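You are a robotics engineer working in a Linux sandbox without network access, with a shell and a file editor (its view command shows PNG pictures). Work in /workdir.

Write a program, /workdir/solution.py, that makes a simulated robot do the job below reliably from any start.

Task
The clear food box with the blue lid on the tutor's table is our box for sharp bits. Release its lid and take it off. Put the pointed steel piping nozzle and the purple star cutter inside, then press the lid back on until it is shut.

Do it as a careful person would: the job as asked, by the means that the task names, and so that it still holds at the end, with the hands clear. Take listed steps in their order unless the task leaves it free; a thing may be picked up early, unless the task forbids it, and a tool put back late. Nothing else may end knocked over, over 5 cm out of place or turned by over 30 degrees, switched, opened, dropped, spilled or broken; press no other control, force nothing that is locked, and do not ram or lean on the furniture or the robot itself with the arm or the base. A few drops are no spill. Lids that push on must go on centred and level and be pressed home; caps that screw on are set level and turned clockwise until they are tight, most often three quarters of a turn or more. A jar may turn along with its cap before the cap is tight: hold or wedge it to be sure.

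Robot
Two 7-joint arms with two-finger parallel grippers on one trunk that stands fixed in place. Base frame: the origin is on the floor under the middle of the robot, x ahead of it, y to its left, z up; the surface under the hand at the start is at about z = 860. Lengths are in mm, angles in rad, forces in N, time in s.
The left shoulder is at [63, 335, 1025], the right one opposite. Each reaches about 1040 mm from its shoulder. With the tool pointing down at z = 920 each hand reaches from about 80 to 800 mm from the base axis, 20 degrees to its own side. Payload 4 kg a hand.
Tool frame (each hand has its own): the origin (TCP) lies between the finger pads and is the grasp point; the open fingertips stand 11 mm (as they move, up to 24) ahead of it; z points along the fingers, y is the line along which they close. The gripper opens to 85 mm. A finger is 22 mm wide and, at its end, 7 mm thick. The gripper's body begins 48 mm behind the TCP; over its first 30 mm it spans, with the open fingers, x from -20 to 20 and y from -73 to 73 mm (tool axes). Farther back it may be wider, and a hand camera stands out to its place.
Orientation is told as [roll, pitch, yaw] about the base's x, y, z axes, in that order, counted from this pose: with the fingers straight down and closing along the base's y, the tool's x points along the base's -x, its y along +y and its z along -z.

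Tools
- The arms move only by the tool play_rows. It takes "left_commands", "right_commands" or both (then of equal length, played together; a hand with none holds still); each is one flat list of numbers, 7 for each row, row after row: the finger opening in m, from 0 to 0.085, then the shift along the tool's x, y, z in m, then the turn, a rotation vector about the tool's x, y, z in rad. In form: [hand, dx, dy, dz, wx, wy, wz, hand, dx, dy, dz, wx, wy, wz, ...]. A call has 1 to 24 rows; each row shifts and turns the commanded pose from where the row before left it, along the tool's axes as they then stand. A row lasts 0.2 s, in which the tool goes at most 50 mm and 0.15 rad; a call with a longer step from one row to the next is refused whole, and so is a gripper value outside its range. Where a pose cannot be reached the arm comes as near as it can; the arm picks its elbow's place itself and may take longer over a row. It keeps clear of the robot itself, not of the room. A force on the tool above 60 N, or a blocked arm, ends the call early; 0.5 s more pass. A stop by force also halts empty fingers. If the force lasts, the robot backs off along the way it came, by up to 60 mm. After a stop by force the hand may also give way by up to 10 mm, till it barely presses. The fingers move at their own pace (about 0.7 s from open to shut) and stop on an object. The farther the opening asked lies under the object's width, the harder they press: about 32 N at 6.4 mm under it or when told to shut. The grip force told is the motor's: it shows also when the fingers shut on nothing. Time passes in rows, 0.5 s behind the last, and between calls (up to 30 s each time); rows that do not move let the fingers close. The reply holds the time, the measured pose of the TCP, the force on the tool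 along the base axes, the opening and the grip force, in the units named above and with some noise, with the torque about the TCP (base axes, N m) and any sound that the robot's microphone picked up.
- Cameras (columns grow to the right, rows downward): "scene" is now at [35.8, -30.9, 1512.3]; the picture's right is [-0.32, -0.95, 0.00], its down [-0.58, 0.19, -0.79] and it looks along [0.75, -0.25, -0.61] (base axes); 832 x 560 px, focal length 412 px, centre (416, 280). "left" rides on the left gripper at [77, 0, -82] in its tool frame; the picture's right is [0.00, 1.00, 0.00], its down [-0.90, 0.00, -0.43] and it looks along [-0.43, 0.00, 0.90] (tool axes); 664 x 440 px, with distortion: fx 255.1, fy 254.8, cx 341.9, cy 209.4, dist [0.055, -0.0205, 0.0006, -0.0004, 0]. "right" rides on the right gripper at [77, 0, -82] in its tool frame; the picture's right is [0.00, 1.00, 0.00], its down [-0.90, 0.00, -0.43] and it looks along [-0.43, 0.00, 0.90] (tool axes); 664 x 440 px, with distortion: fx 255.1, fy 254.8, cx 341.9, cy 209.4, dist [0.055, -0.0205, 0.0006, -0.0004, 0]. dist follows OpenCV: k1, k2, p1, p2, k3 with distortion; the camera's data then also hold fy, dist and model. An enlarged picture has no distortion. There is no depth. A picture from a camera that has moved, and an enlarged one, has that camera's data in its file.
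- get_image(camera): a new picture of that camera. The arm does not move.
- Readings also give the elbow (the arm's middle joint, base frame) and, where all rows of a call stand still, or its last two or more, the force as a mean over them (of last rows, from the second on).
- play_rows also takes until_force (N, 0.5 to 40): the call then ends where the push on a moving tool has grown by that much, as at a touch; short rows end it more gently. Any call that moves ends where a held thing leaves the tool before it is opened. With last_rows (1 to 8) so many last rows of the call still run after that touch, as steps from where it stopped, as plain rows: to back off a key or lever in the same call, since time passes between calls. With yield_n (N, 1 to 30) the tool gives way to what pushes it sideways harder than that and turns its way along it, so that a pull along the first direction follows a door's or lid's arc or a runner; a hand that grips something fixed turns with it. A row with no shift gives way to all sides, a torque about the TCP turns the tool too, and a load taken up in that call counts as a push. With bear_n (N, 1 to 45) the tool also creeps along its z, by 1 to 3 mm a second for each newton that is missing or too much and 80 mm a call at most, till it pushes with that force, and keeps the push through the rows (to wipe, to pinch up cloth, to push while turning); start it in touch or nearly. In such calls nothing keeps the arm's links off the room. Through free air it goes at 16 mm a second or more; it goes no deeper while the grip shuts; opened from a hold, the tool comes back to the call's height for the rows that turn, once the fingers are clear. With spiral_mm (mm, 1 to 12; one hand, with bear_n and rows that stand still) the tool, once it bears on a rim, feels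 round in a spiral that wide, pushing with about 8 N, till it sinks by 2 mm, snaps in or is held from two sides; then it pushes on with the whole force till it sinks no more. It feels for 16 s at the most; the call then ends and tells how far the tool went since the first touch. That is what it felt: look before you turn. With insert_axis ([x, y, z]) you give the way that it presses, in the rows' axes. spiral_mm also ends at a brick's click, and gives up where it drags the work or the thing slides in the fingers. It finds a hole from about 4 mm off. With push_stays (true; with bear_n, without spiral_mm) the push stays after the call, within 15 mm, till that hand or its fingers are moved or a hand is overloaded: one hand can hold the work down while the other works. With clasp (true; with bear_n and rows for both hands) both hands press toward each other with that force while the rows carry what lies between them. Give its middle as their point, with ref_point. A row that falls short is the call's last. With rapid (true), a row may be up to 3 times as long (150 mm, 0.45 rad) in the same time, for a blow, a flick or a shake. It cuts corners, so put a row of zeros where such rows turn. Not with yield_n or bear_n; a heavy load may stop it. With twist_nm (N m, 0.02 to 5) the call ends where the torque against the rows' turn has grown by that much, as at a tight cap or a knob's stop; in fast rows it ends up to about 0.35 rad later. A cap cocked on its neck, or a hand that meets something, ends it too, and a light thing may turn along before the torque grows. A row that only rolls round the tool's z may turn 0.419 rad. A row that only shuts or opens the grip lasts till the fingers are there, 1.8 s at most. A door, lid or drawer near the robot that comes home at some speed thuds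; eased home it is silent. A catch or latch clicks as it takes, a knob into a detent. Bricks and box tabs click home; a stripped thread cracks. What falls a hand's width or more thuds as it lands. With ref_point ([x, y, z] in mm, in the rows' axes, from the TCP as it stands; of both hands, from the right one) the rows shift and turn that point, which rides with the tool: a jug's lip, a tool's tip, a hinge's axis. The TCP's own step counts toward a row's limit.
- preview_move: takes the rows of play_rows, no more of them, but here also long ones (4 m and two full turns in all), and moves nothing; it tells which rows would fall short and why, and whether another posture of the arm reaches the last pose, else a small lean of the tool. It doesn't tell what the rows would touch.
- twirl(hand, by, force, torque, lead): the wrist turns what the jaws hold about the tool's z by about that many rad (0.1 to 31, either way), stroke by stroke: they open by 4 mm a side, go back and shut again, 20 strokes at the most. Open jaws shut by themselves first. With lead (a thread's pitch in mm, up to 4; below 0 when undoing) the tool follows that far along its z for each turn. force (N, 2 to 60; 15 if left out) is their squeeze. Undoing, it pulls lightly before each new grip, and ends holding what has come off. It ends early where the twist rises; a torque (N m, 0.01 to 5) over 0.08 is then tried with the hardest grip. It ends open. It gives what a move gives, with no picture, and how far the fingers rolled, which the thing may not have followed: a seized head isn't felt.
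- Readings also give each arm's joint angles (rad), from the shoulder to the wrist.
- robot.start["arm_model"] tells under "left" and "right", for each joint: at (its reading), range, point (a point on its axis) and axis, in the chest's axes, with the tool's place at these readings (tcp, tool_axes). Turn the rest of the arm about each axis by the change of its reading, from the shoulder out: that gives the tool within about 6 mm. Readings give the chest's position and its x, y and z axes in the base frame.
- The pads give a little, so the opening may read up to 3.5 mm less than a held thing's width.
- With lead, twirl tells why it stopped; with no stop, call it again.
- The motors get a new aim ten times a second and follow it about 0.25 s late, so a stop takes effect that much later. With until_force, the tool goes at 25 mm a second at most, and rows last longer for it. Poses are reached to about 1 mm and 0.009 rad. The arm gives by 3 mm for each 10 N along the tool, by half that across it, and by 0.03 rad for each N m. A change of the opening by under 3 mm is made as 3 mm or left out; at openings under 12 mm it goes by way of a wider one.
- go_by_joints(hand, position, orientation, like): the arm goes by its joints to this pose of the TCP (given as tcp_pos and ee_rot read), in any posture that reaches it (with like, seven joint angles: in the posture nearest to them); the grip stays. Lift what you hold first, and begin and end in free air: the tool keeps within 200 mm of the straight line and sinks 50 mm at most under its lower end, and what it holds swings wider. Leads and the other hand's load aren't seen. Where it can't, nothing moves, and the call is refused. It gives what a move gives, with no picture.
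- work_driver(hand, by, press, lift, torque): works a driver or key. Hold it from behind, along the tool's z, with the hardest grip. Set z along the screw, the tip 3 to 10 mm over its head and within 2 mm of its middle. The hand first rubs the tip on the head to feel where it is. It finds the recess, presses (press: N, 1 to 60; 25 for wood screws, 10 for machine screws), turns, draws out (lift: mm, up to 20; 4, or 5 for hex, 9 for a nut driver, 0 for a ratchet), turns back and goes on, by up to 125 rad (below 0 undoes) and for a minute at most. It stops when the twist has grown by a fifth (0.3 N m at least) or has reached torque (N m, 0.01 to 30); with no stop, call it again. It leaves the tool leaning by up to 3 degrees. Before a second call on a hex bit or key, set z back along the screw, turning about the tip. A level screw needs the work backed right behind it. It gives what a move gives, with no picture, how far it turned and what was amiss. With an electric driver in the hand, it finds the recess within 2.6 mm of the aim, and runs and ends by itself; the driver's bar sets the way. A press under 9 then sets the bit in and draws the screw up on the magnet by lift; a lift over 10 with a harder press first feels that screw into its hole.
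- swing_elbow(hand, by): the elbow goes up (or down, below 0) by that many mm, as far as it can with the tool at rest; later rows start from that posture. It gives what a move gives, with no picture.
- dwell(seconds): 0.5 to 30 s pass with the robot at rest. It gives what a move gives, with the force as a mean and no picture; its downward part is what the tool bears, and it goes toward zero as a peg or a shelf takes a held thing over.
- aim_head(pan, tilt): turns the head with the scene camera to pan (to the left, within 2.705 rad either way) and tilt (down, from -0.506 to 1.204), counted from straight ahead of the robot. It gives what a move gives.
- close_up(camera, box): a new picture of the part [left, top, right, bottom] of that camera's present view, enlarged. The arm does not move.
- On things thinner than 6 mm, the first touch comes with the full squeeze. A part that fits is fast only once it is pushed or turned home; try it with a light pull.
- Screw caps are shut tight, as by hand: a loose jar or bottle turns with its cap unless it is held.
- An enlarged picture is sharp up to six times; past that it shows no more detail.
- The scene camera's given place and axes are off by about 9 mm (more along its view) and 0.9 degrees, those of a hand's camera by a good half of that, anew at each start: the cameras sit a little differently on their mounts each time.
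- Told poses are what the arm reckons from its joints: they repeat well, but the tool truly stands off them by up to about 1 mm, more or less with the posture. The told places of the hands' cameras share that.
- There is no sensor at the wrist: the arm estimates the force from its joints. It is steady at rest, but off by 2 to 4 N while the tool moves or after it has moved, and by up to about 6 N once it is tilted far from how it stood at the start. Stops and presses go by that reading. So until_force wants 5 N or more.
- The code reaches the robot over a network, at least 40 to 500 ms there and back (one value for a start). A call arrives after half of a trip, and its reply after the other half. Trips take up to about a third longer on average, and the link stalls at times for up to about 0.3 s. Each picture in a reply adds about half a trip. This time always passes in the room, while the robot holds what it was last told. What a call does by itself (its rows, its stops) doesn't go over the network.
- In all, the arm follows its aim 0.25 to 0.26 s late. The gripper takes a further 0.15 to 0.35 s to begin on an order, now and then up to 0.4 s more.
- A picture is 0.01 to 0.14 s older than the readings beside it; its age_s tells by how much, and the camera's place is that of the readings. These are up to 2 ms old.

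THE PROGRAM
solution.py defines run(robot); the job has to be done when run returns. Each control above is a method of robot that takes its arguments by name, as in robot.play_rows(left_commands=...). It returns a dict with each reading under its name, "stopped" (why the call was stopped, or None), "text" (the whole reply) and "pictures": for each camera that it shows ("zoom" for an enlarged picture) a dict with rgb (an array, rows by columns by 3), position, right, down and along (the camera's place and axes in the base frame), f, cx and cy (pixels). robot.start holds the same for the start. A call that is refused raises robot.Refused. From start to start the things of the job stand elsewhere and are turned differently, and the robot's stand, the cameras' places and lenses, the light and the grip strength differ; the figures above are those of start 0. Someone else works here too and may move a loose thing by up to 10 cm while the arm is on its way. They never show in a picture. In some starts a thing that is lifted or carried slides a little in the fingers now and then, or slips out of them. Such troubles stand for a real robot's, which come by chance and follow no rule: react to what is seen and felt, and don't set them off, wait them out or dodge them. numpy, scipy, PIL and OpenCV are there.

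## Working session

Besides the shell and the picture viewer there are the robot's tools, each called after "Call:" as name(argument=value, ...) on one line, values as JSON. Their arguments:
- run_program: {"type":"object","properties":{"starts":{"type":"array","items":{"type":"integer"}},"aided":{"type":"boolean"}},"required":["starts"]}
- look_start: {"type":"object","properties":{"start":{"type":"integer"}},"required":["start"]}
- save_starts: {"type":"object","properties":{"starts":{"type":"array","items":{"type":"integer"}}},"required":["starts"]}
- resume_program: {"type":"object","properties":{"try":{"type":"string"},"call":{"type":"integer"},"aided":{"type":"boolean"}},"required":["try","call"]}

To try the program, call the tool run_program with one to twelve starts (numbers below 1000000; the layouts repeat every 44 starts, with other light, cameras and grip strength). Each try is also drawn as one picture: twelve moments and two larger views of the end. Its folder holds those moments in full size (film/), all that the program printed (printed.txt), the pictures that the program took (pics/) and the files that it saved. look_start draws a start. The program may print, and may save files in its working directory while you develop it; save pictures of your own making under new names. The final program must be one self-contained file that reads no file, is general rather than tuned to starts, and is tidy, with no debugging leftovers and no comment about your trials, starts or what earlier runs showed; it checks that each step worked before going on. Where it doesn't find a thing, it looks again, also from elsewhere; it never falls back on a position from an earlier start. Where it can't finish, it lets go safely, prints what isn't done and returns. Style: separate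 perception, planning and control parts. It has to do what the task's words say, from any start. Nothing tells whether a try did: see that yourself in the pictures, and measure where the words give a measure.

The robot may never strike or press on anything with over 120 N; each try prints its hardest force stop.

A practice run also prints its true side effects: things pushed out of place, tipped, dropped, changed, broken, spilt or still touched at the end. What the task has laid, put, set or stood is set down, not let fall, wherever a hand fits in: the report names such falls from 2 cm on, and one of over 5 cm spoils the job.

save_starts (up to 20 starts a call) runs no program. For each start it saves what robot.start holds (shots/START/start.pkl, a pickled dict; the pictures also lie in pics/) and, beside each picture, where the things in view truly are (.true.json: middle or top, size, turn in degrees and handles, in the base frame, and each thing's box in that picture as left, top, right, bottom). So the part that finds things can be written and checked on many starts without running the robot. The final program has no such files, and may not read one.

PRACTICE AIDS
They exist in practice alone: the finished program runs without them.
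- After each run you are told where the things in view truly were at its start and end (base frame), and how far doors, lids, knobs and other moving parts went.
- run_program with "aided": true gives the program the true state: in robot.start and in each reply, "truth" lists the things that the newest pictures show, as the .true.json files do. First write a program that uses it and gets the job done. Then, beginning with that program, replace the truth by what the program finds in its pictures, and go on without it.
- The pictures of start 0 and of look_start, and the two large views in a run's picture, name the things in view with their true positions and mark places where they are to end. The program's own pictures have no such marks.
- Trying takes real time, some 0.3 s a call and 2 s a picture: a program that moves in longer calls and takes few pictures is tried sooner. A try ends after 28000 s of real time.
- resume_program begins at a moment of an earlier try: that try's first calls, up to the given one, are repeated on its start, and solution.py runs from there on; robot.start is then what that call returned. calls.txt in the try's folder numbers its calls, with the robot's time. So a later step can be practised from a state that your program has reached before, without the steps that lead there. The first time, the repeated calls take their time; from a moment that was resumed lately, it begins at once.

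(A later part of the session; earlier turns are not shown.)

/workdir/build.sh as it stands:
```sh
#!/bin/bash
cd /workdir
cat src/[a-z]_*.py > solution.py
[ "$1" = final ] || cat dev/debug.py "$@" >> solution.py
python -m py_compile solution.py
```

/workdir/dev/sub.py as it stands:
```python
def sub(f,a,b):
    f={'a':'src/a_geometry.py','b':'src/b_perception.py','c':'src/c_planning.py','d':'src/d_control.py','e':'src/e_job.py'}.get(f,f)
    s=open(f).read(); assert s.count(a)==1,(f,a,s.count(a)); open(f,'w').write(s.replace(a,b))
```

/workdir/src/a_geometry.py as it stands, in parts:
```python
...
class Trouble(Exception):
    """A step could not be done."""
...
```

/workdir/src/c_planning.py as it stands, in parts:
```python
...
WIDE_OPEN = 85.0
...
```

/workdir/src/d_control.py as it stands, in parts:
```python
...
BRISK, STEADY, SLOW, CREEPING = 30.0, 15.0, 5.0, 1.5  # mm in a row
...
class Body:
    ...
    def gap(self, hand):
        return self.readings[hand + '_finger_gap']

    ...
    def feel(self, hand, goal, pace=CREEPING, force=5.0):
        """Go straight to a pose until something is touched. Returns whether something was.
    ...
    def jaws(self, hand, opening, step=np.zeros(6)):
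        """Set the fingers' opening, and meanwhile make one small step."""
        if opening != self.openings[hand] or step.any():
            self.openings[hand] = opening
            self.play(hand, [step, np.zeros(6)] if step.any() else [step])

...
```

```bash
cd /workdir; cut -c1-210 $(ls -d runs/* | tail -1)/log.txt | grep -A30 "heard: pop" | head -60
```

```text
 114.8    #26 play l 2  [726.6, 29.6, 936.8] [-0.962, 0.003, 1.564] F [-1.8, 1.1, -1.2] M [0.02, -0.04, -0.33] gap 20.4  ['heard: pop']
 116.0    #27 play r 1  [783.7, -30.6, 882.5] [-0.012, 1.124, -1.632] F [0.6, -2.3, -0.6] M [0.07, 0.19, 0.48] gap 85.3  
 117.9    #28 play l 6  [722.0, 30.0, 930.1] [-1.23, -0.005, 1.565] F [-1.9, 1.9, -3.0] M [0.23, 0.19, -0.12] gap 20.4  
 119.1    #29 play l 3  [710.7, 30.1, 933.4] [-1.255, 0.005, 1.564] F [-0.2, 1.5, -0.8] M [0.15, 0.17, -0.32] gap 20.4  
 120.6    #30 play r 1  [784.2, -31.4, 882.7] [0.002, 1.124, -1.623] F [-1.5, -2.4, -2.2] M [0.27, 0.04, 0.11] gap 71.3  
 121.6    #31 play r 1  [784.0, -30.7, 882.9] [-0.012, 1.124, -1.627] F [0.2, -1.6, -1.6] M [0.21, 0.28, 0.41] gap 84.8  
 121.6 PRINT Trouble: the lid has not come off.
 121.6 >> let_go #31
 123.0    #32 play l 24 {'until_force': 5.0} [711.1, 30.2, 928.1] [-1.264, 0.005, 1.564] F [-1.1, 0.8, 1.5] M [0.2, 0.2, -0.27] gap 20.4 STOP stopped in row 4 (left hand): the force on the tool changed by as mu
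 124.4    #33 play l 24 {'until_force': 5.0} [711.5, 29.9, 925.1] [-1.26, 0.011, 1.564] F [-0.5, 1.8, 2.0] M [0.01, 0.13, -0.3] gap 20.4 STOP stopped in row 4 (left hand): the force on the tool changed by as mu
 125.6    #34 play l 24 {'until_force': 5.0} [710.7, 29.3, 924.9] [-1.257, 0.01, 1.564] F [-0.8, 1.1, 1.6] M [0.08, 0.31, -0.18] gap 20.4 STOP stopped in row 3 (left hand): the force on the tool changed by as m
 126.9    #35 play l 1  [710.5, 30.4, 924.8] [-1.257, 0.0, 1.564] F [-1.4, 0.3, 1.1] M [0.07, 0.2, -0.12] gap 28.8  
 130.3    #36 play l 13  [649.2, 30.7, 945.3] [-1.257, 0.0, 1.564] F [0.4, -0.5, 1.3] M [0.3, 0.25, 0.01] gap 28.8  
 131.4    #37 play l 2  [649.6, 30.8, 975.0] [-1.257, 0.0, 1.564] F [-0.8, 0.7, 0.2] M [0.11, 0.02, -0.23] gap 28.8  
 134.9    #38 play r 14  [781.3, -89.0, 910.5] [-0.012, 1.124, -1.628] F [0.0, -1.5, -1.3] M [0.15, 0.27, 0.35] gap 84.8  
 136.1    #39 play r 3  [781.1, -88.9, 941.1] [-0.01, 1.122, -1.627] F [-0.4, -0.6, -1.7] M [0.1, 0.09, 0.19] gap 84.8  
 140.1    #40 go_b l 0  [486.0, 573.5, 1261.8] [-0.997, 0.499, -3.112] F [0.7, -0.8, -0.9] M [0.51, 0.03, -0.17] gap 28.8  
 144.1    #41 go_b l 0  [357.8, 579.8, 1221.5] [-0.004, 0.146, -2.438] F [-0.3, 0.4, -0.9] M [0.04, -0.02, -0.14] gap 28.8  
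 150.0    #42 go_b r 0  [358.1, -579.1, 1221.7] [0.0, 0.141, 2.444] F [0.0, -0.4, -1.5] M [-0.09, -0.06, 0.08] gap 84.8  
 150.0 >> survey #42
 150.0       fit lid [1.0, 1.0, 1.0]
 150.0  =  lid scene (779.0 33.9 912.6 y94.7 t9.1)  truth ([771.0, 35.0, 926.0], 95.0, 10, 144)
 150.0  =  nozzle scene (683.2 69.1 860.0 y0.0 t0.0)  truth ([680.0, 71.0, 881.0], 89.0, 0, 150)
 150.0       fit star [0.73, 0.47]
 150.0  =  star scene (633.2 -334.9 860.0 y46.0 t0.0)  truth ([633.0, -337.0, 870.0], -26.0, 0, 150)
 150.0 >> park_lid #46
 150.0 >> take_lid #46
 155.4    #47 play l 1  [358.0, 579.6, 1221.3] [-0.004, 0.145, -2.438] F [-0.8, -0.6, 0.4] M [0.2, -0.09, -0.09] gap 28.8  
 159.6    #48 go_b l 0  [508.9, 534.8, 1242.5] [-0.668, -0.726, 2.06] F [-0.9, -0.3, 0.1] M [0.1, 0.09, -0.27] gap 28.8  
 163.6    #49 go_b l 0  [631.0, 21.2, 953.1] [1.131, 0.004, -1.489] F [0.1, 0.6, 0.1] M [0.18, 0.17, -0.08] gap 28.8  
 163.6  -  plan left cost 2.2 (705.0 240.0 870.0 y-70.0 t0.0) [0.85, 0.69, 0.0, 1.86, 1.86, 0.86, 2.2] [0.84, 0.7, -0.01, 1.86, 1.86, 0.86, 2.2]
```

```bash
cd /workdir; ls -d runs/* | tail -4; diff -r src src_bak_071 | grep -c '^[<>]'; awk 'length>115{print FILENAME": "FNR}' src/*.py; grep -n "PRINT\|>> \|heard" runs/079_start3009/log.txt | cut -c1-150; sed -n '/def let_go/,/# Looking/p' src/e_job.py; cp -r src src_bak_079
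```

```text
runs/076_start3009
runs/077_start2009
runs/078_start31022
runs/079_start3009
109
1:   0.0 >> survey #0
7:   0.0 >> open_box #4
31: 114.8    #26 play l 2  [726.6, 29.6, 936.8] [-0.962, 0.003, 1.564] F [-1.8, 1.1, -1.2] M [0.02, -0.04, -0.33] gap 20.4  ['heard: pop']
37: 121.6 PRINT Trouble: the lid has not come off.
38: 121.6 >> let_go #31
50: 150.0 >> survey #42
56: 150.0 >> park_lid #46
57: 150.0 >> take_lid #46
75: 179.1 >> lay_lid_down left #61
88: 206.7 >> survey #73
96: 206.7 >> put_in nozzle #79
112: 231.2 >> set_down nozzle #94
124: 253.1 >> survey #105
131: 253.1 >> put_in star #110
148: 280.3 >> set_down star #125
160: 297.8 PRINT ['the lid is not shut']
    def let_go(self):
        """Set down whatever is held, and draw the hands back from the table."""
        hanging = [hand for hand in HANDS if self.tracker.lid_has_swung(hand)]
        steps = [(self.free_hand, hand) for hand in sorted(HANDS, key=self.body.gap) if hand not in hanging]
        steps += [(step, hand) for hand in hanging for step in (self.lay_hanging_lid_down, self.free_hand)]
        for step, hand in steps:
            try:
                step(hand)
            except (Trouble, *DEAD_ENDS) as trouble:
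                print(f'Trouble while letting go: {trouble}.')

    def free_hand(self, hand):
        """Lower what a hand holds until it touches, open the fingers and draw back."""
        body = self.body
        if body.holds(hand):
            body.feel(hand, raised(body.tool(hand), -220), SLOW)
            body.jaws(hand, min(body.gap(hand) + 8, WIDE_OPEN))
        if body.tool(hand)[2, 3] < TABLE_Z + 110:
            body.move(hand, body.tool(hand) @ shift(z=-65), SLOW)
            body.move(hand, raised(body.tool(hand), 30), STEADY)

    # ---------------------------------------------------------------------------------
    # Looking
```

```bash
cd /workdir; cat > /tmp/e.py <<'EOF'
from sub import sub
sub('e', '''        body.jaws(holder, width - 5)
        came_off = body.gap(holder) > width - 3 and not body.feel(lifter, lifted, SLOW, 10.0)
        body.jaws(holder, WIDE_OPEN)
        if not came_off:
            raise Trouble('the lid has not come off')
''', '''        try:
            body.jaws(holder, width - 5)
            if body.gap(holder) < width - 3 or body.feel(lifter, lifted, SLOW, 10.0):
                raise Trouble('the lid has not come off')
        finally:
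            body.jaws(holder, WIDE_OPEN)
''')
EOF
./py /tmp/e.py; cat /tmp/att.py; ./build.sh /tmp/att.py
```

```text
ATTEMPTS = 14
```

Call:
run_program(starts=[4000,4001,4002,4003,4004,4005,4006,4007,4008,4009,4010,4011])

```text
start 4000: the program ran to its end; ended at 374 s after 227 calls; force stops 0; side effects: none; picture: runs/080_start4000/film.png
truly, at the start (base frame, mm): food box middle [630.0, -80.0, 890.0], turned 90.0 degrees; used piping nozzle middle [474.0, 152.0, 881.0], turned -77.0 degrees; star cookie cutter middle [688.0, -291.0, 870.0], turned -109.0 degrees; right tutor socket switch middle [272.0, 77.0, 931.0], turned to -7.0 degrees (shut -7.0, open 7.0); left tutor socket switch middle [272.0, 33.0, 931.0], turned to -7.0 degrees (shut -7.0, open 7.0); plain cookie middle [410.0, -230.0, 864.0], turned 90.0 degrees; two-tier marbled cake middle [525.0, 435.0, 991.0], turned 90.0 degrees; lid middle [630.0, -80.0, 919.0], turned 90.0 degrees
truly, at the end (base frame, mm): food box middle [642.0, -76.0, 890.0], turned 90.0 degrees; used piping nozzle middle [643.0, -24.0, 885.0], turned -89.0 degrees; star cookie cutter middle [649.0, -94.0, 874.0], turned -106.0 degrees; two-tier marbled cake middle [525.0, 435.0, 991.0], turned 90.0 degrees
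truly, parts that move: right tutor socket switch turns from -7 (shut) to 7 (open) degrees: -7 at the start, -7 to -7 on the way, -7 at the end; left tutor socket switch turns from -7 (shut) to 7 (open) degrees: -7 at the start, -7 to -7 on the way, -7 at the end
Trouble: the right hand lost what it held.
Done: both sharp bits are in the shut box.

start 4001: the program ran to its end; ended at 484 s after 292 calls; force stops 0; side effects: none; picture: runs/080_start4001/film.png
truly, at the start (base frame, mm): food box middle [680.0, 88.0, 890.0], turned 90.0 degrees; used piping nozzle middle [590.0, 110.0, 881.0], turned 73.0 degrees; star cookie cutter middle [844.0, -110.0, 870.0], turned 69.0 degrees; right tutor socket switch middle [322.0, 127.0, 931.0], turned to -7.0 degrees (shut -7.0, open 7.0); left tutor socket switch middle [322.0, 83.0, 931.0], turned to -7.0 degrees (shut -7.0, open 7.0); plain cookie middle [460.0, -62.0, 864.0], turned 90.0 degrees; lid middle [680.0, 88.0, 919.0], turned 90.0 degrees
truly, at the end (base frame, mm): food box middle [695.0, 96.0, 890.0], turned 90.0 degrees; used piping nozzle middle [695.0, 44.0, 885.0], turned 62.0 degrees; star cookie cutter middle [702.0, 105.0, 874.0], turned 66.0 degrees; two-tier marbled cake middle [575.0, 485.0, 991.0], turned 90.0 degrees
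truly, parts that move: right tutor socket switch turns from -7 (shut) to 7 (open) degrees: -7 at the start, -7 to -7 on the way, -7 at the end; left tutor socket switch turns from -7 (shut) to 7 (open) degrees: -7 at the start, -7 to -7 on the way, -7 at the end
Trouble: no hand has a free route.
Trouble: no hand has a free route.
Trouble: no hand has a free route.
Done: both sharp bits are in the shut box.

start 4002: the program ran to its end; ended at 399 s after 231 calls; force stops 0; side effects: none; picture: runs/080_start4002/film.png
truly, at the start (base frame, mm): food box middle [717.0, -20.0, 890.0], turned 90.0 degrees; used piping nozzle middle [454.0, 154.0, 881.0], turned -158.0 degrees; star cookie cutter middle [601.0, -185.0, 870.0], turned -138.0 degrees; right tutor socket switch middle [272.0, 77.0, 931.0], turned to -7.0 degrees (shut -7.0, open 7.0); left tutor socket switch middle [272.0, 33.0, 931.0], turned to -7.0 degrees (shut -7.0, open 7.0); plain cookie middle [497.0, -170.0, 864.0], turned 90.0 degrees; two-tier marbled cake middle [525.0, 435.0, 991.0], turned 90.0 degrees
truly, at the end (base frame, mm): food box middle [727.0, -12.0, 890.0], turned 89.0 degrees; used piping nozzle middle [727.0, -52.0, 885.0], turned -159.0 degrees; star cookie cutter middle [725.0, 9.0, 874.0], turned -116.0 degrees; two-tier marbled cake middle [525.0, 435.0, 991.0], turned 90.0 degrees
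truly, parts that move: right tutor socket switch turns from -7 (shut) to 7 (open) degrees: -7 at the start, -7 to -7 on the way, -7 at the end; left tutor socket switch turns from -7 (shut) to 7 (open) degrees: -7 at the start, -7 to -7 on the way, -7 at the end
Trouble: the right hand lost what it held.
Done: both sharp bits are in the shut box.

start 4003: the program ran to its end; ended at 349 s after 221 calls; force stops 0; side effects: none; picture: runs/080_start4003/film.png
truly, at the start (base frame, mm): food box middle [818.0, -70.0, 890.0], turned 90.0 degrees; used piping nozzle middle [790.0, 92.0, 881.0], turned 83.0 degrees; star cookie cutter middle [821.0, -268.0, 870.0], turned -132.0 degrees; right tutor socket switch middle [322.0, 27.0, 931.0], turned to -7.0 degrees (shut -7.0, open 7.0); left tutor socket switch middle [322.0, -17.0, 931.0], turned to -7.0 degrees (shut -7.0, open 7.0); plain cookie middle [598.0, -220.0, 864.0], turned 90.0 degrees; two-tier marbled cake middle [575.0, 385.0, 991.0], turned 90.0 degrees
truly, at the end (base frame, mm): food box middle [782.0, -61.0, 890.0], turned 89.0 degrees; used piping nozzle middle [798.0, -13.0, 885.0], turned 60.0 degrees; star cookie cutter middle [779.0, -68.0, 874.0], turned -146.0 degrees; two-tier marbled cake middle [575.0, 385.0, 991.0], turned 90.0 degrees
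truly, parts that move: right tutor socket switch turns from -7 (shut) to 7 (open) degrees: -7 at the start, -7 to -7 on the way, -7 at the end; left tutor socket switch turns from -7 (shut) to 7 (open) degrees: -7 at the start, -7 to -7 on the way, -7 at the end
Done: both sharp bits are in the shut box.

start 4004: the program ran to its end; ended at 455 s after 219 calls; force stops 0; side effects: none; picture: runs/080_start4004/film.png
truly, at the start (base frame, mm): food box middle [680.0, -15.0, 890.0], turned 90.0 degrees; used piping nozzle middle [594.0, 120.0, 881.0], turned 166.0 degrees; star cookie cutter middle [698.0, -157.0, 870.0], turned -133.0 degrees; right tutor socket switch middle [322.0, 27.0, 931.0], turned to -7.0 degrees (shut -7.0, open 7.0); left tutor socket switch middle [322.0, -17.0, 931.0], turned to -7.0 degrees (shut -7.0, open 7.0); plain cookie middle [460.0, -165.0, 864.0], turned 90.0 degrees; two-tier marbled cake middle [575.0, 385.0, 991.0], turned 90.0 degrees; lid middle [680.0, -15.0, 919.0], turned 90.0 degrees
truly, at the end (base frame, mm): food box middle [690.0, -14.0, 890.0], turned 90.0 degrees; used piping nozzle middle [692.0, 36.0, 885.0], turned 180.0 degrees; star cookie cutter middle [691.0, -32.0, 874.0], turned -111.0 degrees; two-tier marbled cake middle [575.0, 385.0, 991.0], turned 90.0 degrees
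truly, parts that move: right tutor socket switch turns from -7 (shut) to 7 (open) degrees: -7 at the start, -7 to -7 on the way, -7 at the end; left tutor socket switch turns from -7 (shut) to 7 (open) degrees: -7 at the start, -7 to -7 on the way, -7 at the end
Done: both sharp bits are in the shut box.

start 4005: the program ran to its end; ended at 1369 s after 461 calls; force stops 0; side effects: none; picture: runs/080_start4005/film.png
truly, at the start (base frame, mm): food box middle [680.0, 37.0, 890.0], turned 90.0 degrees; used piping nozzle middle [814.0, 152.0, 881.0], turned -56.0 degrees; star cookie cutter middle [599.0, -276.0, 870.0], turned 150.0 degrees; right tutor socket switch middle [322.0, 77.0, 931.0], turned to -7.0 degrees (shut -7.0, open 7.0); left tutor socket switch middle [322.0, 33.0, 931.0], turned to -7.0 degrees (shut -7.0, open 7.0); two-tier marbled cake middle [575.0, 435.0, 991.0], turned 90.0 degrees; plain cookie middle [460.0, -113.0, 864.0], turned 90.0 degrees; lid middle [680.0, 37.0, 919.0], turned 90.0 degrees
truly, at the end (base frame, mm): food box middle [680.0, 39.0, 890.0], turned 89.0 degrees; used piping nozzle middle [783.0, 86.0, 867.0], turned -20.0 degrees; star cookie cutter middle [599.0, -276.0, 870.0], turned 150.0 degrees; lid middle [754.0, -162.0, 878.0], turned 90.0 degrees; two-tier marbled cake middle [575.0, 435.0, 991.0], turned 90.0 degrees; plain cookie middle [460.0, -113.0, 864.0], turned 90.0 degrees; right tutor socket switch middle [322.0, 77.0, 931.0], turned to -7.0 degrees (shut -7.0, open 7.0)
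truly, parts that move: right tutor socket switch turns from -7 (shut) to 7 (open) degrees: -7 at the start, -7 to -7 on the way, -7 at the end; left tutor socket switch turns from -7 (shut) to 7 (open) degrees: -7 at the start, -7 to -7 on the way, -7 at the end
Trouble: the left hand lost what it held.
Trouble: no hand has a free route.
Trouble: no hand has a free route.
Trouble: the nozzle does not stay in its place.
Trouble: the nozzle does not stay in its place.
Trouble: the nozzle does not stay in its place.
Trouble: the nozzle does not stay in its place.
Trouble: the nozzle does not stay in its place.
Trouble: the nozzle does not stay in its place.
Trouble: the nozzle does not stay in its place.
Trouble: the nozzle does not stay in its place.
Trouble: the nozzle does not stay in its place.
Trouble: no hand has a free route.
Not done: the nozzle is not in the box, the star is not in the box, the lid is not shut.

start 4006: the program ran to its end; ended at 374 s after 199 calls; force stops 0; side effects: none; picture: runs/080_start4006/film.png
truly, at the start (base frame, mm): food box middle [680.0, 108.0, 890.0], turned 90.0 degrees; used piping nozzle middle [580.0, 285.0, 881.0], turned 30.0 degrees; star cookie cutter middle [633.0, -286.0, 870.0], turned -44.0 degrees; right tutor socket switch middle [322.0, 127.0, 931.0], turned to -7.0 degrees (shut -7.0, open 7.0); plain cookie middle [460.0, -42.0, 864.0], turned 90.0 degrees; left tutor socket switch middle [322.0, 83.0, 931.0], turned to -7.0 degrees (shut -7.0, open 7.0); two-tier marbled cake middle [575.0, 485.0, 991.0], turned 90.0 degrees; lid middle [680.0, 108.0, 919.0], turned 90.0 degrees
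truly, at the end (base frame, mm): food box middle [697.0, 116.0, 890.0], turned 91.0 degrees; used piping nozzle middle [696.0, 167.0, 885.0], turned 21.0 degrees; star cookie cutter middle [699.0, 107.0, 874.0], turned -65.0 degrees; two-tier marbled cake middle [575.0, 485.0, 991.0], turned 90.0 degrees
truly, parts that move: right tutor socket switch turns from -7 (shut) to 7 (open) degrees: -7 at the start, -7 to -7 on the way, -7 at the end; left tutor socket switch turns from -7 (shut) to 7 (open) degrees: -7 at the start, -7 to -7 on the way, -7 at the end
Done: both sharp bits are in the shut box.

start 4007: the program ran to its end; ended at 333 s after 210 calls; force stops 0; side effects: none; picture: runs/080_start4007/film.png
truly, at the start (base frame, mm): food box middle [630.0, -152.0, 890.0], turned 90.0 degrees; used piping nozzle middle [665.0, 157.0, 881.0], turned 55.0 degrees; star cookie cutter middle [427.0, -219.0, 870.0], turned -2.0 degrees; right tutor socket switch middle [272.0, 127.0, 931.0], turned to -7.0 degrees (shut -7.0, open 7.0); left tutor socket switch middle [272.0, 83.0, 931.0], turned to -7.0 degrees (shut -7.0, open 7.0); plain cookie middle [410.0, -302.0, 864.0], turned 90.0 degrees; lid middle [630.0, -152.0, 919.0], turned 90.0 degrees
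truly, at the end (base frame, mm): food box middle [640.0, -150.0, 890.0], turned 89.0 degrees; used piping nozzle middle [639.0, -99.0, 885.0], turned 104.0 degrees; star cookie cutter middle [641.0, -167.0, 874.0], turned -65.0 degrees; two-tier marbled cake middle [525.0, 485.0, 991.0], turned 90.0 degrees
truly, parts that move: right tutor socket switch turns from -7 (shut) to 7 (open) degrees: -7 at the start, -7 to -7 on the way, -7 at the end; left tutor socket switch turns from -7 (shut) to 7 (open) degrees: -7 at the start, -7 to -7 on the way, -7 at the end
Done: both sharp bits are in the shut box.

start 4008: the program ran to its end; ended at 326 s after 194 calls; force stops 0; side effects: none; picture: runs/080_start4008/film.png
truly, at the start (base frame, mm): food box middle [630.0, -243.0, 890.0], turned 90.0 degrees; used piping nozzle middle [757.0, -215.0, 881.0], turned 13.0 degrees; star cookie cutter middle [537.0, -394.0, 870.0], turned 17.0 degrees; plain cookie middle [410.0, -393.0, 864.0], turned 90.0 degrees; left tutor socket switch middle [272.0, -17.0, 931.0], turned to -7.0 degrees (shut -7.0, open 7.0); right tutor socket switch middle [272.0, 27.0, 931.0], turned to -7.0 degrees (shut -7.0, open 7.0); lid middle [630.0, -243.0, 919.0], turned 90.0 degrees
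truly, at the end (base frame, mm): food box middle [643.0, -242.0, 890.0], turned 90.0 degrees; used piping nozzle middle [644.0, -191.0, 885.0], turned 66.0 degrees; star cookie cutter middle [646.0, -256.0, 874.0], turned 0.0 degrees; two-tier marbled cake middle [525.0, 385.0, 991.0], turned 90.0 degrees; plain cookie middle [410.0, -393.0, 864.0], turned 90.0 degrees
truly, parts that move: left tutor socket switch turns from -7 (shut) to 7 (open) degrees: -7 at the start, -7 to -7 on the way, -7 at the end; right tutor socket switch turns from -7 (shut) to 7 (open) degrees: -7 at the start, -7 to -7 on the way, -7 at the end
Done: both sharp bits are in the shut box.

start 4009: the program ran to its end; ended at 337 s after 197 calls; force stops 0; side effects: none; picture: runs/080_start4009/film.png
truly, at the start (base frame, mm): food box middle [711.0, -20.0, 890.0], turned 90.0 degrees; used piping nozzle middle [611.0, 54.0, 881.0], turned -143.0 degrees; star cookie cutter middle [654.0, -159.0, 870.0], turned 129.0 degrees; right tutor socket switch middle [322.0, 77.0, 931.0], turned to -7.0 degrees (shut -7.0, open 7.0); left tutor socket switch middle [322.0, 33.0, 931.0], turned to -7.0 degrees (shut -7.0, open 7.0); plain cookie middle [491.0, -170.0, 864.0], turned 90.0 degrees; lid middle [711.0, -20.0, 919.0], turned 90.0 degrees; two-tier marbled cake middle [575.0, 435.0, 991.0], turned 90.0 degrees
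truly, at the end (base frame, mm): food box middle [720.0, -13.0, 890.0], turned 89.0 degrees; used piping nozzle middle [717.0, -61.0, 885.0], turned -145.0 degrees; star cookie cutter middle [727.0, -1.0, 874.0], turned 78.0 degrees; two-tier marbled cake middle [575.0, 435.0, 991.0], turned 90.0 degrees
truly, parts that move: right tutor socket switch turns from -7 (shut) to 7 (open) degrees: -7 at the start, -7 to -7 on the way, -7 at the end; left tutor socket switch turns from -7 (shut) to 7 (open) degrees: -7 at the start, -7 to -7 on the way, -7 at the end
Done: both sharp bits are in the shut box.

start 4010: the program ran to its end; ended at 438 s after 242 calls; force stops 0; side effects: none; picture: runs/080_start4010/film.png
truly, at the start (base frame, mm): food box middle [630.0, 28.0, 890.0], turned 90.0 degrees; used piping nozzle middle [728.0, 204.0, 881.0], turned -17.0 degrees; star cookie cutter middle [472.0, -373.0, 870.0], turned -94.0 degrees; right tutor socket switch middle [272.0, 77.0, 931.0], turned to -7.0 degrees (shut -7.0, open 7.0); left tutor socket switch middle [272.0, 33.0, 931.0], turned to -7.0 degrees (shut -7.0, open 7.0); plain cookie middle [410.0, -122.0, 864.0], turned 90.0 degrees; lid middle [630.0, 28.0, 919.0], turned 90.0 degrees; two-tier marbled cake middle [525.0, 435.0, 991.0], turned 90.0 degrees
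truly, at the end (base frame, mm): food box middle [639.0, 32.0, 890.0], turned 88.0 degrees; used piping nozzle middle [638.0, -22.0, 885.0], turned -43.0 degrees; star cookie cutter middle [640.0, 36.0, 874.0], turned -74.0 degrees; two-tier marbled cake middle [525.0, 435.0, 991.0], turned 90.0 degrees
truly, parts that move: right tutor socket switch turns from -7 (shut) to 7 (open) degrees: -7 at the start, -7 to -7 on the way, -7 at the end; left tutor socket switch turns from -7 (shut) to 7 (open) degrees: -7 at the start, -7 to -7 on the way, -7 at the end
Trouble: the left hand lost what it held.
Trouble: the left hand lost what it held.
Done: both sharp bits are in the shut box.

start 4011: the program ran to its end; ended at 369 s after 206 calls; force stops 0; side effects: none; picture: runs/080_start4011/film.png
truly, at the start (base frame, mm): food box middle [663.0, 30.0, 890.0], turned 90.0 degrees; used piping nozzle middle [387.0, 168.0, 881.0], turned 98.0 degrees; star cookie cutter middle [554.0, -207.0, 870.0], turned -23.0 degrees; right tutor socket switch middle [272.0, 127.0, 931.0], turned to -7.0 degrees (shut -7.0, open 7.0); left tutor socket switch middle [272.0, 83.0, 931.0], turned to -7.0 degrees (shut -7.0, open 7.0); plain cookie middle [443.0, -120.0, 864.0], turned 90.0 degrees; lid middle [663.0, 30.0, 919.0], turned 90.0 degrees
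truly, at the end (base frame, mm): food box middle [675.0, 38.0, 890.0], turned 89.0 degrees; used piping nozzle middle [675.0, -15.0, 885.0], turned -174.0 degrees; star cookie cutter middle [679.0, 46.0, 874.0], turned -1.0 degrees; two-tier marbled cake middle [525.0, 485.0, 991.0], turned 90.0 degrees
truly, parts that move: right tutor socket switch turns from -7 (shut) to 7 (open) degrees: -7 at the start, -7 to -7 on the way, -7 at the end; left tutor socket switch turns from -7 (shut) to 7 (open) degrees: -7 at the start, -7 to -7 on the way, -7 at the end
Done: both sharp bits are in the shut box.
```

```bash
cd /workdir; grep -n "" runs/080_start4005/log.txt | sed -n '/put_in nozzle/,$p' | grep -v "go_b\|fit " | cut -c1-190 | head -120
```

```text
93: 151.9 >> put_in nozzle #88
94: 160.1    #89 play l 1  [358.6, 579.1, 1220.9] [-0.002, 0.143, -2.44] F [-0.3, 1.2, 0.4] M [-0.08, -0.22, -0.31] gap 37.6  
97: 165.2  -  plan left cost 3.8 (680.0 -11.4 864.0 y-90.1 t0.0) [0.2, 0.85, -0.0, 0.76, -0.06, 1.19, 1.06] [0.2, 0.85, -0.01, 0.76, -0.05, 1.18, 1.06]
98: 165.2  =  nozzle left (814.4 152.9 860.0 y0.0 t0.0)  truth None
99: 168.1    #94 play l 8  [790.6, 162.1, 952.3] [0.0, 0.352, 2.791] F [0.2, 1.3, 0.6] M [-0.18, -0.2, -0.2] gap 37.6  
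100: 168.1       icing [814.3 152.8 885. ] 0.0
101: 168.1  =  nozzle left (814.2 152.8 860.0 y0.0 t0.0)  truth None
102: 169.5    #97 play l 1  [790.2, 161.6, 952.0] [-0.002, 0.354, 2.789] F [-0.1, 1.3, 0.1] M [-0.25, -0.26, -0.21] gap 37.6  
103: 172.4    #98 play l 11 {'until_force': 8.0} [806.5, 156.2, 903.6] [0.002, 0.346, 2.798] F [0.6, 0.5, 0.3] M [-0.12, -0.06, -0.07] gap 37.6  
104: 173.8    #99 play l 1  [806.4, 156.1, 903.9] [0.002, 0.346, 2.798] F [0.4, 0.5, 0.6] M [-0.11, -0.08, -0.08] gap 14.8  
105: 175.5    #100 play l 6  [805.9, 155.6, 970.9] [0.002, 0.344, 2.798] F [1.0, 1.4, -1.0] M [-0.2, -0.04, -0.27] gap 0.0 STOP stopped in row 5 (left hand): the held thing left the tool; th
106: 175.5 PRINT Trouble: the left hand lost what it held.
107: 175.5 >> let_go #100
110: 180.5 >> survey #102
112: 180.5  =  lid scene (752.5 -163.8 870.0 y-91.0 t0.0)  truth None
114: 180.5  =  box scene (680.1 38.6 860.0 y89.9 t0.0)  truth None
115: 180.5  =  nozzle scene (762.9 78.0 860.0 y0.0 t0.0)  truth None
117: 180.5  =  star scene (602.2 -279.0 860.0 y5.8 t0.0)  truth None
118: 180.5 >> put_in nozzle #109
119: 188.2    #110 play l 1  [358.1, 579.8, 1221.4] [0.0, 0.143, -2.445] F [0.2, 0.7, 0.6] M [0.09, -0.14, -0.18] gap 38.1  
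122: 193.1  -  plan left cost 5.4 (680.0 -11.4 864.0 y-70.0 t0.0) [0.4, 0.91, -0.0, 0.59, 0.1, 1.41, 0.5] [0.39, 0.92, -0.03, 0.59, 0.12, 1.4, 0.48]
123: 193.1  =  nozzle left (778.2 74.6 860.0 y0.0 t0.0)  truth None
124: 194.5    #115 play l 1  [731.8, 78.4, 1003.2] [-0.199, 0.152, 2.224] F [0.7, 0.6, -1.3] M [-0.04, -0.04, -0.26] gap 38.1  
126: 197.9  -  plan left cost 3.7 (680.0 -11.4 864.0 y-90.1 t0.0) [0.42, 0.83, -0.0, 0.8, 0.15, 1.19, 0.45] [0.42, 0.83, -0.01, 0.8, 0.16, 1.19, 0.44]
127: 197.9  =  nozzle left (777.8 73.9 860.0 y0.0 t0.0)  truth None
128: 200.9    #119 play l 8  [752.4, 74.0, 950.6] [-0.002, 0.351, -3.138] F [0.9, 0.4, 0.0] M [0.01, -0.07, -0.22] gap 38.1  
129: 200.9       icing [779.9  79.1 866.7] 0.0
130: 200.9  =  nozzle left (783.8 93.6 860.0 y-104.4 t0.0) TIPPED truth None
131: 203.8    #122 play l 8  [736.0, 75.0, 1000.0] [-0.279, 0.22, 2.208] F [0.2, 1.6, -1.2] M [-0.12, -0.2, -0.34] gap 38.1  
132: 203.8 PRINT Trouble: no hand has a free route.
133: 203.8 >> let_go #122
136: 210.2 >> survey #124
138: 210.2  =  lid scene (752.5 -163.8 870.0 y-91.0 t0.0)  truth None
140: 210.2  =  box scene (680.1 38.6 860.0 y89.9 t0.0)  truth None
141: 210.2  =  nozzle scene (782.5 94.9 860.0 y-92.4 t0.0) TIPPED truth None
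143: 210.2  =  star scene (602.2 -279.0 860.0 y5.9 t0.0)  truth None
144: 210.2 >> put_in nozzle #131
145: 241.0    #132 play l 1  [359.3, 578.8, 1221.3] [0.0, 0.143, -2.439] F [2.5, 0.3, -1.4] M [-0.11, 0.07, -0.18] gap 29.9  
148: 246.3  -  plan left cost 12.1 (680.0 2.6 878.0 y-110.1 t0.0) [0.09, 0.96, 0.0, 0.63, -0.41, 1.36, 0.27] [0.09, 0.96, -0.02, 0.64, -0.39, 1.35, 0.26]
149: 246.3  =  nozzle left (784.7 94.6 860.0 y-105.3 t0.0) TIPPED truth None
150: 248.6    #137 play l 1  [764.4, 142.9, 977.9] [0.363, 0.274, 2.88] F [0.5, 1.4, -1.3] M [-0.07, -0.08, -0.14] gap 29.9  
151: 248.6 PRINT Trouble: no hand has a free route.
152: 248.6 >> let_go #137
155: 254.2 >> survey #139
157: 254.2  =  lid scene (752.6 -163.8 870.0 y-91.0 t0.0)  truth None
159: 254.2  =  box scene (680.1 38.6 860.0 y89.9 t0.0)  truth None
160: 254.2  =  nozzle scene (782.4 94.9 860.0 y-91.8 t0.0) TIPPED truth None
162: 254.2  =  star scene (602.2 -279.0 860.0 y5.9 t0.0)  truth None
163: 254.2 >> put_in nozzle #146
166: 291.0  -  plan left cost 12.4 (680.0 2.6 878.0 y-110.1 t0.0) [0.09, 0.96, -0.0, 0.65, -0.41, 1.35, 2.06] [0.08, 0.96, -0.04, 0.65, -0.38, 1.34, 2.06]
167: 291.0  =  nozzle left (787.5 91.4 860.0 y-125.4 t0.0) TIPPED truth None
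168: 292.5    #151 play l 1  [763.8, 143.2, 978.1] [-0.359, 0.269, 0.988] F [-0.9, 0.7, 1.1] M [0.05, -0.29, -0.2] gap 29.9  
169: 306.2    #152 play l 1  [763.7, 143.1, 977.9] [-0.359, 0.269, 0.988] F [-0.9, 0.5, 1.2] M [0.07, -0.28, -0.18] gap 40.0  
172: 314.6  -  plan left cost 13.8 (694.0 8.6 871.0 y179.9 t0.0) [0.53, 0.97, 0.0, 0.62, 0.41, 1.35, -0.24] [0.54, 0.97, 0.04, 0.62, 0.37, 1.35, -0.23]
173: 314.6  =  nozzle left (782.3 93.0 860.0 y-98.3 t0.0) TIPPED truth None
174: 316.1    #157 play l 1  [743.2, 64.6, 978.0] [-0.36, 0.272, 2.74] F [1.9, 0.2, 0.8] M [-0.04, 0.09, 0.01] gap 40.0  
175: 330.7    #158 play l 1  [743.2, 64.4, 977.8] [-0.36, 0.272, 2.74] F [1.9, -0.1, 0.8] M [-0.03, 0.08, 0.03] gap 29.9  
178: 339.6  -  plan left cost 9.4 (680.1 74.6 885.0 y-110.1 t0.0) [0.03, 0.99, -0.0, 0.64, -0.54, 1.37, 2.26] [0.02, 0.99, -0.01, 0.63, -0.53, 1.38, 2.25]
179: 339.6  =  nozzle left (789.9 89.9 860.0 y-136.1 t0.0) TIPPED truth None
180: 341.1    #163 play l 1  [766.6, 153.3, 973.3] [-0.447, 0.333, 0.852] F [-2.5, 2.0, -0.1] M [-0.29, -0.32, -0.11] gap 29.9  
181: 348.9    #164 play l 1  [766.6, 153.4, 973.3] [-0.447, 0.333, 0.852] F [-2.5, 2.0, -0.1] M [-0.27, -0.32, -0.11] gap 40.0  
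185: 359.6  -  plan left cost 10.9 (694.0 8.6 864.0 y179.9 t0.0) [0.34, 1.01, -0.5, 0.56, -2.43, -1.43, 1.27] [0.33, 1.01, -0.56, 0.57, -2.38, -1.44, 1.25]
186: 359.6  =  nozzle left (788.4 90.8 860.0 y-131.8 t0.0) TIPPED truth None
187: 362.2    #170 play l 7  [767.6, 80.9, 934.1] [0.0, 0.347, -2.7] F [1.6, 0.6, 1.7] M [-0.09, 0.27, -0.19] gap 40.0  
188: 362.2       icing [779.1  79.  865.6] 0.4
189: 362.2  =  nozzle left (777.7 64.9 860.0 y81.6 t0.0) TIPPED truth None
190: 364.9    #173 play l 7  [752.0, 75.1, 982.1] [0.281, 0.215, -1.846] F [0.8, 0.3, -0.1] M [0.03, -0.08, -0.27] gap 40.0  
191: 364.9 PRINT Trouble: the nozzle does not stay in its place.
192: 364.9 >> let_go #173
196: 376.6 >> survey #176
198: 376.6  =  lid scene (752.5 -163.8 870.0 y-91.0 t0.0)  truth None
200: 376.6  =  box scene (680.1 38.6 860.0 y89.9 t0.0)  truth None
201: 376.6  =  nozzle scene (782.1 94.9 860.0 y-90.7 t0.0) TIPPED truth None
203: 376.6  =  star scene (602.1 -278.9 860.0 y5.8 t0.0)  truth None
204: 376.6 >> put_in nozzle #183
205: 404.3    #184 play l 1  [358.1, 579.7, 1221.4] [-0.002, 0.14, -2.44] F [-0.2, 0.2, -0.7] M [-0.11, -0.25, 0.02] gap 29.9  
208: 411.9  -  plan left cost 12.6 (680.0 2.6 878.0 y-110.1 t0.0) [0.09, 0.94, -0.0, 0.68, -0.41, 1.32, 2.05] [0.08, 0.95, -0.05, 0.67, -0.36, 1.32, 2.03]
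209: 411.9  =  nozzle left (787.3 91.9 860.0 y-123.7 t0.0) TIPPED truth None
210: 413.5    #189 play l 1  [762.4, 142.8, 978.0] [-0.365, 0.279, 1.005] F [-0.7, 1.5, 1.3] M [0.01, -0.22, -0.19] gap 29.9  
213: 429.7  -  plan left cost 14.8 (694.0 8.6 871.0 y179.9 t0.0) [0.54, 0.99, 0.0, 0.58, 0.41, 1.38, -0.26] [0.55, 0.99, 0.04, 0.58, 0.37, 1.38, -0.25]
214: 429.7  =  nozzle left (782.2 93.0 860.0 y-98.0 t0.0) TIPPED truth None
215: 431.4    #194 play l 1  [745.0, 63.7, 978.4] [-0.363, 0.272, 2.775] F [-0.3, -0.2, 0.9] M [0.09, 0.06, -0.34] gap 29.9  
218: 455.4  -  plan left cost 9.3 (680.1 74.6 885.0 y-110.1 t0.0) [0.03, 0.99, -0.0, 0.65, -0.54, 1.37, 2.25] [0.03, 0.99, -0.0, 0.65, -0.53, 1.37, 2.25]
219: 455.4  =  nozzle left (790.0 89.9 860.0 y-136.5 t0.0) TIPPED truth None
220: 457.0    #199 play l 1  [766.4, 153.3, 974.1] [-0.451, 0.335, 0.85] F [1.9, 1.7, -1.7] M [-0.24, -0.05, -0.24] gap 29.9  
221: 464.3    #200 play l 1  [765.9, 153.1, 973.7] [-0.452, 0.332, 0.848] F [0.3, 0.6, -0.8] M [0.09, -0.16, -0.16] gap 40.0  
224: 472.3  -  plan left cost 11.1 (694.0 8.6 864.0 y179.9 t0.0) [0.46, 0.97, -0.0, 0.58, 0.26, 1.36, 0.06] [0.46, 0.97, 0.03, 0.57, 0.23, 1.37, 0.07]
225: 472.3  =  nozzle left (783.8 92.9 860.0 y-103.3 t0.0) TIPPED truth None
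226: 473.8    #205 play l 1  [752.0, 75.0, 982.2] [-0.278, 0.222, 2.571] F [1.0, 0.7, 0.0] M [-0.18, 0.03, -0.31] gap 40.0  
227: 473.8 PRINT Trouble: the nozzle does not stay in its place.
228: 473.8 >> let_go #205
231: 479.2 >> survey #207
233: 479.2  =  lid scene (752.5 -163.8 870.0 y-91.0 t0.0)  truth None
235: 479.2  =  box scene (680.1 38.6 860.0 y89.9 t0.0)  truth None
236: 479.2  =  nozzle scene (781.0 93.3 860.0 y-92.9 t0.0) TIPPED truth None
238: 479.2  =  star scene (602.2 -278.9 860.0 y5.9 t0.0)  truth None
239: 479.2 >> put_in nozzle #214
240: 507.8    #215 play l 1  [358.4, 578.9, 1221.2] [0.001, 0.141, -2.438] F [1.1, 0.8, 0.2] M [-0.03, -0.15, -0.2] gap 29.9  
243: 516.2  -  plan left cost 12.7 (680.0 2.6 878.0 y-110.1 t0.0) [0.09, 0.96, 0.0, 0.63, -0.41, 1.36, 2.08] [0.08, 0.96, -0.04, 0.63, -0.38, 1.36, 2.06]
244: 516.2  =  nozzle left (787.2 91.8 860.0 y-123.9 t0.0) TIPPED truth None
245: 517.7    #220 play l 1  [763.6, 142.0, 978.0] [-0.365, 0.278, 0.972] F [1.8, 1.5, -0.4] M [0.08, 0.04, -0.37] gap 29.9  
246: 530.8    #221 play l 1  [763.4, 141.9, 978.4] [-0.365, 0.277, 0.963] F [2.6, 2.5, -1.6] M [-0.06, 0.07, -0.49] gap 40.0  
249: 539.2  -  plan left cost 16.7 (694.0 8.6 871.0 y179.9 t0.0) [0.54, 0.98, 0.0, 0.59, 0.41, 1.38, -0.26] [0.54, 0.98, 0.02, 0.6, 0.39, 1.36, -0.25]
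250: 539.2  =  nozzle left (782.8 93.0 860.0 y-98.8 t0.0) TIPPED truth None
251: 540.7    #226 play l 1  [743.6, 63.2, 977.9] [-0.361, 0.275, 2.77] F [1.7, 1.5, -0.5] M [-0.04, -0.09, -0.17] gap 40.0  
254: 575.8  -  plan left cost 10.7 (680.1 74.6 885.0 y-110.1 t0.0) [0.03, 1.0, -0.0, 0.62, -0.54, 1.39, 2.26] [0.02, 1.0, -0.02, 0.62, -0.52, 1.38, 2.25]
255: 575.8  =  nozzle left (789.9 89.8 860.0 y-135.8 t0.0) TIPPED truth None
256: 577.2    #231 play l 1  [768.1, 153.5, 972.0] [-0.448, 0.33, 0.836] F [-1.0, 1.0, 0.4] M [0.01, -0.23, -0.28] gap 40.0  
260: 594.2  -  plan left cost 15.0 (694.0 8.6 864.0 y179.9 t0.0) [0.34, 1.01, -0.5, 0.55, -2.43, -1.43, 1.26] [0.33, 1.02, -0.55, 0.55, -2.4, -1.44, 1.25]
261: 594.2  =  nozzle left (788.3 90.9 860.0 y-132.0 t0.0) TIPPED truth None
262: 597.3    #237 play l 8  [767.0, 81.4, 934.3] [-0.002, 0.355, -2.707] F [1.3, 0.2, 1.2] M [-0.01, 0.18, -0.1] gap 40.0  
263: 597.3       icing [779.1  78.7 864.6] 0.2
264: 597.3  =  nozzle left (777.4 64.7 860.0 y80.3 t0.0) TIPPED truth None
265: 600.2    #240 play l 8  [752.8, 75.3, 982.8] [0.279, 0.213, -1.835] F [2.4, 0.0, 0.1] M [0.09, 0.37, -0.26] gap 40.0  
266: 600.2 PRINT Trouble: the nozzle does not stay in its place.
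267: 600.2 >> let_go #240
271: 611.8 >> survey #243
273: 611.8  =  lid scene (752.5 -163.8 870.0 y-91.0 t0.0)  truth None
275: 611.8  =  box scene (680.1 38.6 860.0 y89.9 t0.0)  truth None
276: 611.8  =  nozzle scene (781.1 93.3 860.0 y-93.1 t0.0) TIPPED truth None
```

```bash
cd /workdir; grep -n "PRINT\|>> \| =  [a-z]* [a-z]* [(F]\|plan" runs/080_start4001/log.txt | cut -c1-130 | sed -n '8,95p'
```

```text
43:  73.5  =  star scene (850.9 -118.8 860.0 y69.4 t0.0)  truth None
44:  73.5 >> open_box #45
46:  83.0  -  plan right cost 0.4 None [0.0, 1.04, 0.0, 1.02, -1.15, 1.4, 2.04] [-0.02, 1.04, -0.05, 1.02, -1.11, 1.38, 2.02]
48:  83.0  =  lid right (681.1 89.1 911.0 y90.0 t0.0)  truth None
51:  85.3  =  lid right (681.3 89.6 911.0 y90.0 t0.0)  truth None
56:  93.3 PRINT Trouble: no hand has a free route.
57:  93.3 >> let_go #55
64: 107.8 >> survey #61
66: 107.8  =  lid scene (682.1 88.0 911.0 y92.7 t0.0)  truth None
67: 107.8  =  nozzle scene (592.1 108.3 860.0 y0.0 t0.0)  truth None
69: 107.8  =  star scene (851.0 -118.7 860.0 y69.3 t0.0)  truth None
70: 107.8 >> open_box #65
72: 116.4  -  plan right cost 2.3 None [0.0, 1.05, 0.0, 1.01, -1.15, 1.4, 2.03] [-0.02, 1.05, -0.05, 1.01, -1.11, 1.38, 2.02]
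74: 116.4  =  lid right (682.2 89.7 911.0 y90.3 t0.0)  truth None
77: 118.7  =  lid right (682.3 89.9 911.0 y90.2 t0.0)  truth None
82: 126.4 PRINT Trouble: no hand has a free route.
83: 126.4 >> let_go #75
90: 141.3 >> survey #81
92: 141.3  =  lid scene (682.9 88.8 911.0 y93.0 t0.0)  truth None
93: 141.3  =  nozzle scene (591.9 108.3 860.0 y0.0 t0.0)  truth None
95: 141.3  =  star scene (850.9 -118.8 860.0 y69.3 t0.0)  truth None
96: 141.3 >> open_box #85
98: 149.5  -  plan right cost 4.2 None [0.02, 1.02, 0.0, 0.98, -1.08, 1.38, 1.96] [0.0, 1.02, -0.05, 0.98, -1.04, 1.37, 1.95]
100: 149.5  =  lid right (683.0 91.0 911.0 y90.5 t0.0)  truth None
103: 151.7  =  lid right (683.2 90.8 911.0 y90.5 t0.0)  truth None
108: 159.1 PRINT Trouble: no hand has a free route.
109: 159.1 >> let_go #95
116: 173.8 >> survey #101
118: 173.8  =  lid scene (684.2 89.9 911.0 y93.2 t0.0)  truth None
119: 173.8  =  nozzle scene (592.0 108.3 860.0 y0.0 t0.0)  truth None
121: 173.8  =  star scene (850.9 -118.7 860.0 y69.4 t0.0)  truth None
122: 173.8 >> open_box #105
123: 173.8 >> make_room #105
124: 173.8 >> set_aside nozzle #105
128: 185.4  -  plan left cost 0.9 (512.3 154.0 860.0 y0.0 t0.0) [0.44, 0.53, -0.0, 1.29, 0.07, 1.19, 0.44] [0.43, 0.53, -0.02, 1.2
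129: 185.4  =  nozzle left (590.0 108.7 860.0 y0.0 t0.0)  truth None
132: 188.2  =  nozzle left (590.3 109.0 860.0 y0.0 t0.0)  truth None
138: 197.4 >> set_down nozzle #118
147: 216.0 >> survey #126
149: 216.0  =  lid scene (684.2 90.0 911.0 y93.3 t0.0)  truth None
150: 216.0  =  nozzle scene (510.7 153.7 860.0 y0.0 t0.0)  truth None
152: 216.0  =  star scene (850.9 -118.8 860.0 y69.4 t0.0)  truth None
153: 216.0 >> open_box #130
155: 224.6  -  plan right cost 6.1 None [0.01, 1.06, 0.0, 0.98, -1.14, 1.42, 2.02] [-0.02, 1.06, -0.07, 0.98, -1.09, 1.38, 2.01]
157: 224.6  =  lid right (684.4 91.9 911.0 y90.9 t0.0)  truth None
160: 227.0  =  lid right (684.2 92.2 911.0 y91.0 t0.0)  truth None
168: 243.0  -  plan left cost 0.9 None [0.78, 0.41, -0.0, 2.13, 1.83, 0.66, -0.85] [0.78, 0.42, -0.01, 2.13, 1.83, 0.67, -0.85]
170: 243.0  =  lid left (683.1 91.2 911.0 y91.7 t0.0)  truth None
185: 265.1 >> lay_lid_down left #159
197: 295.7 >> survey #170
199: 295.7  =  lid scene (661.6 -130.6 870.0 y-69.8 t0.0)  truth None
201: 295.7  =  box scene (683.1 91.2 860.0 y91.7 t0.0)  truth None
202: 295.7  =  nozzle scene (510.6 153.5 860.0 y0.0 t0.0)  truth None
204: 295.7  =  star scene (851.0 -118.8 860.0 y69.4 t0.0)  truth None
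205: 295.7 >> put_in nozzle #176
209: 310.0  -  plan left cost 2.0 (684.6 41.2 864.0 y-68.2 t0.0) [0.2, 0.28, -0.0, 1.7, -0.22, 1.0, 0.05] [0.2, 0.28, -0.01, 1.7, 
210: 310.0  =  nozzle left (512.0 153.6 860.0 y0.0 t0.0)  truth None
213: 312.9  =  nozzle left (512.2 153.5 860.0 y0.0 t0.0)  truth None
220: 324.6  =  box left (684.7 91.0 860.0 y91.7 t0.0)  truth None
221: 324.6 >> set_down nozzle #191
229: 339.5  =  box left (684.7 91.0 860.0 y91.4 t0.0)  truth None
230: 339.5  =  nozzle left (685.7 39.7 864.0 y0.0 t0.0)  truth None
233: 345.7 >> survey #202
235: 345.7  =  lid scene (661.6 -130.6 870.0 y-69.8 t0.0)  truth None
237: 345.7  =  box scene (684.7 91.0 860.0 y91.4 t0.0)  truth None
239: 345.7  =  star scene (851.0 -118.8 860.0 y69.3 t0.0)  truth None
240: 345.7 >> put_in star #207
243: 354.1  -  plan right cost 6.4 (689.5 98.1 864.0 y-5.4 t0.0) [0.36, 0.83, -0.0, 0.96, 0.28, 0.85, -0.54] [0.37, 0.84, 0.0, 0.9
245: 354.1  =  star right (845.0 -111.4 860.0 y68.6 t0.0)  truth None
248: 356.1  =  star right (845.1 -111.2 860.0 y68.6 t0.0)  truth None
255: 368.1  =  box right (687.3 93.3 860.0 y91.2 t0.0)  truth None
256: 368.1 >> set_down star #221
264: 382.9  =  box right (687.1 93.3 860.0 y91.2 t0.0)  truth None
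266: 382.9  =  star right (692.8 100.8 864.0 y-5.2 t0.0)  truth None
269: 390.5 >> survey #232
271: 390.5  =  lid scene (661.6 -130.6 870.0 y-69.8 t0.0)  truth None
273: 390.5  =  box scene (687.1 93.3 860.0 y91.2 t0.0)  truth None
274: 390.5 >> put_lid_on #236
278: 400.4  -  plan left cost 0.1 None [0.47, 0.54, -0.0, 1.32, 0.24, 0.91, -0.58] [0.48, 0.54, 0.01, 1.33, 0.23, 0.91, -0.58]
280: 400.4  =  box left (684.9 91.8 860.0 y90.9 t0.0)  truth None
281: 400.4 >> take_lid #241
285: 409.0  -  plan left cost 2.5 (684.9 91.8 913.0 y-89.1 t0.0) [1.0, 1.07, -0.5, 1.0, 1.41, 1.53, -0.46] [1.02, 1.07, -0.45, 0.9
287: 409.0  =  lid left (656.5 -124.0 870.0 y-70.2 t0.0)  truth None
298: 425.5 >> hook_lid #256
305: 434.4 >> seat_lid left #262
316: 455.3 >> survey #272
318: 455.3  =  lid scene (687.7 94.3 919.7 y-87.2 t2.4)  truth None
319: 455.3 >> press_lid #274
```

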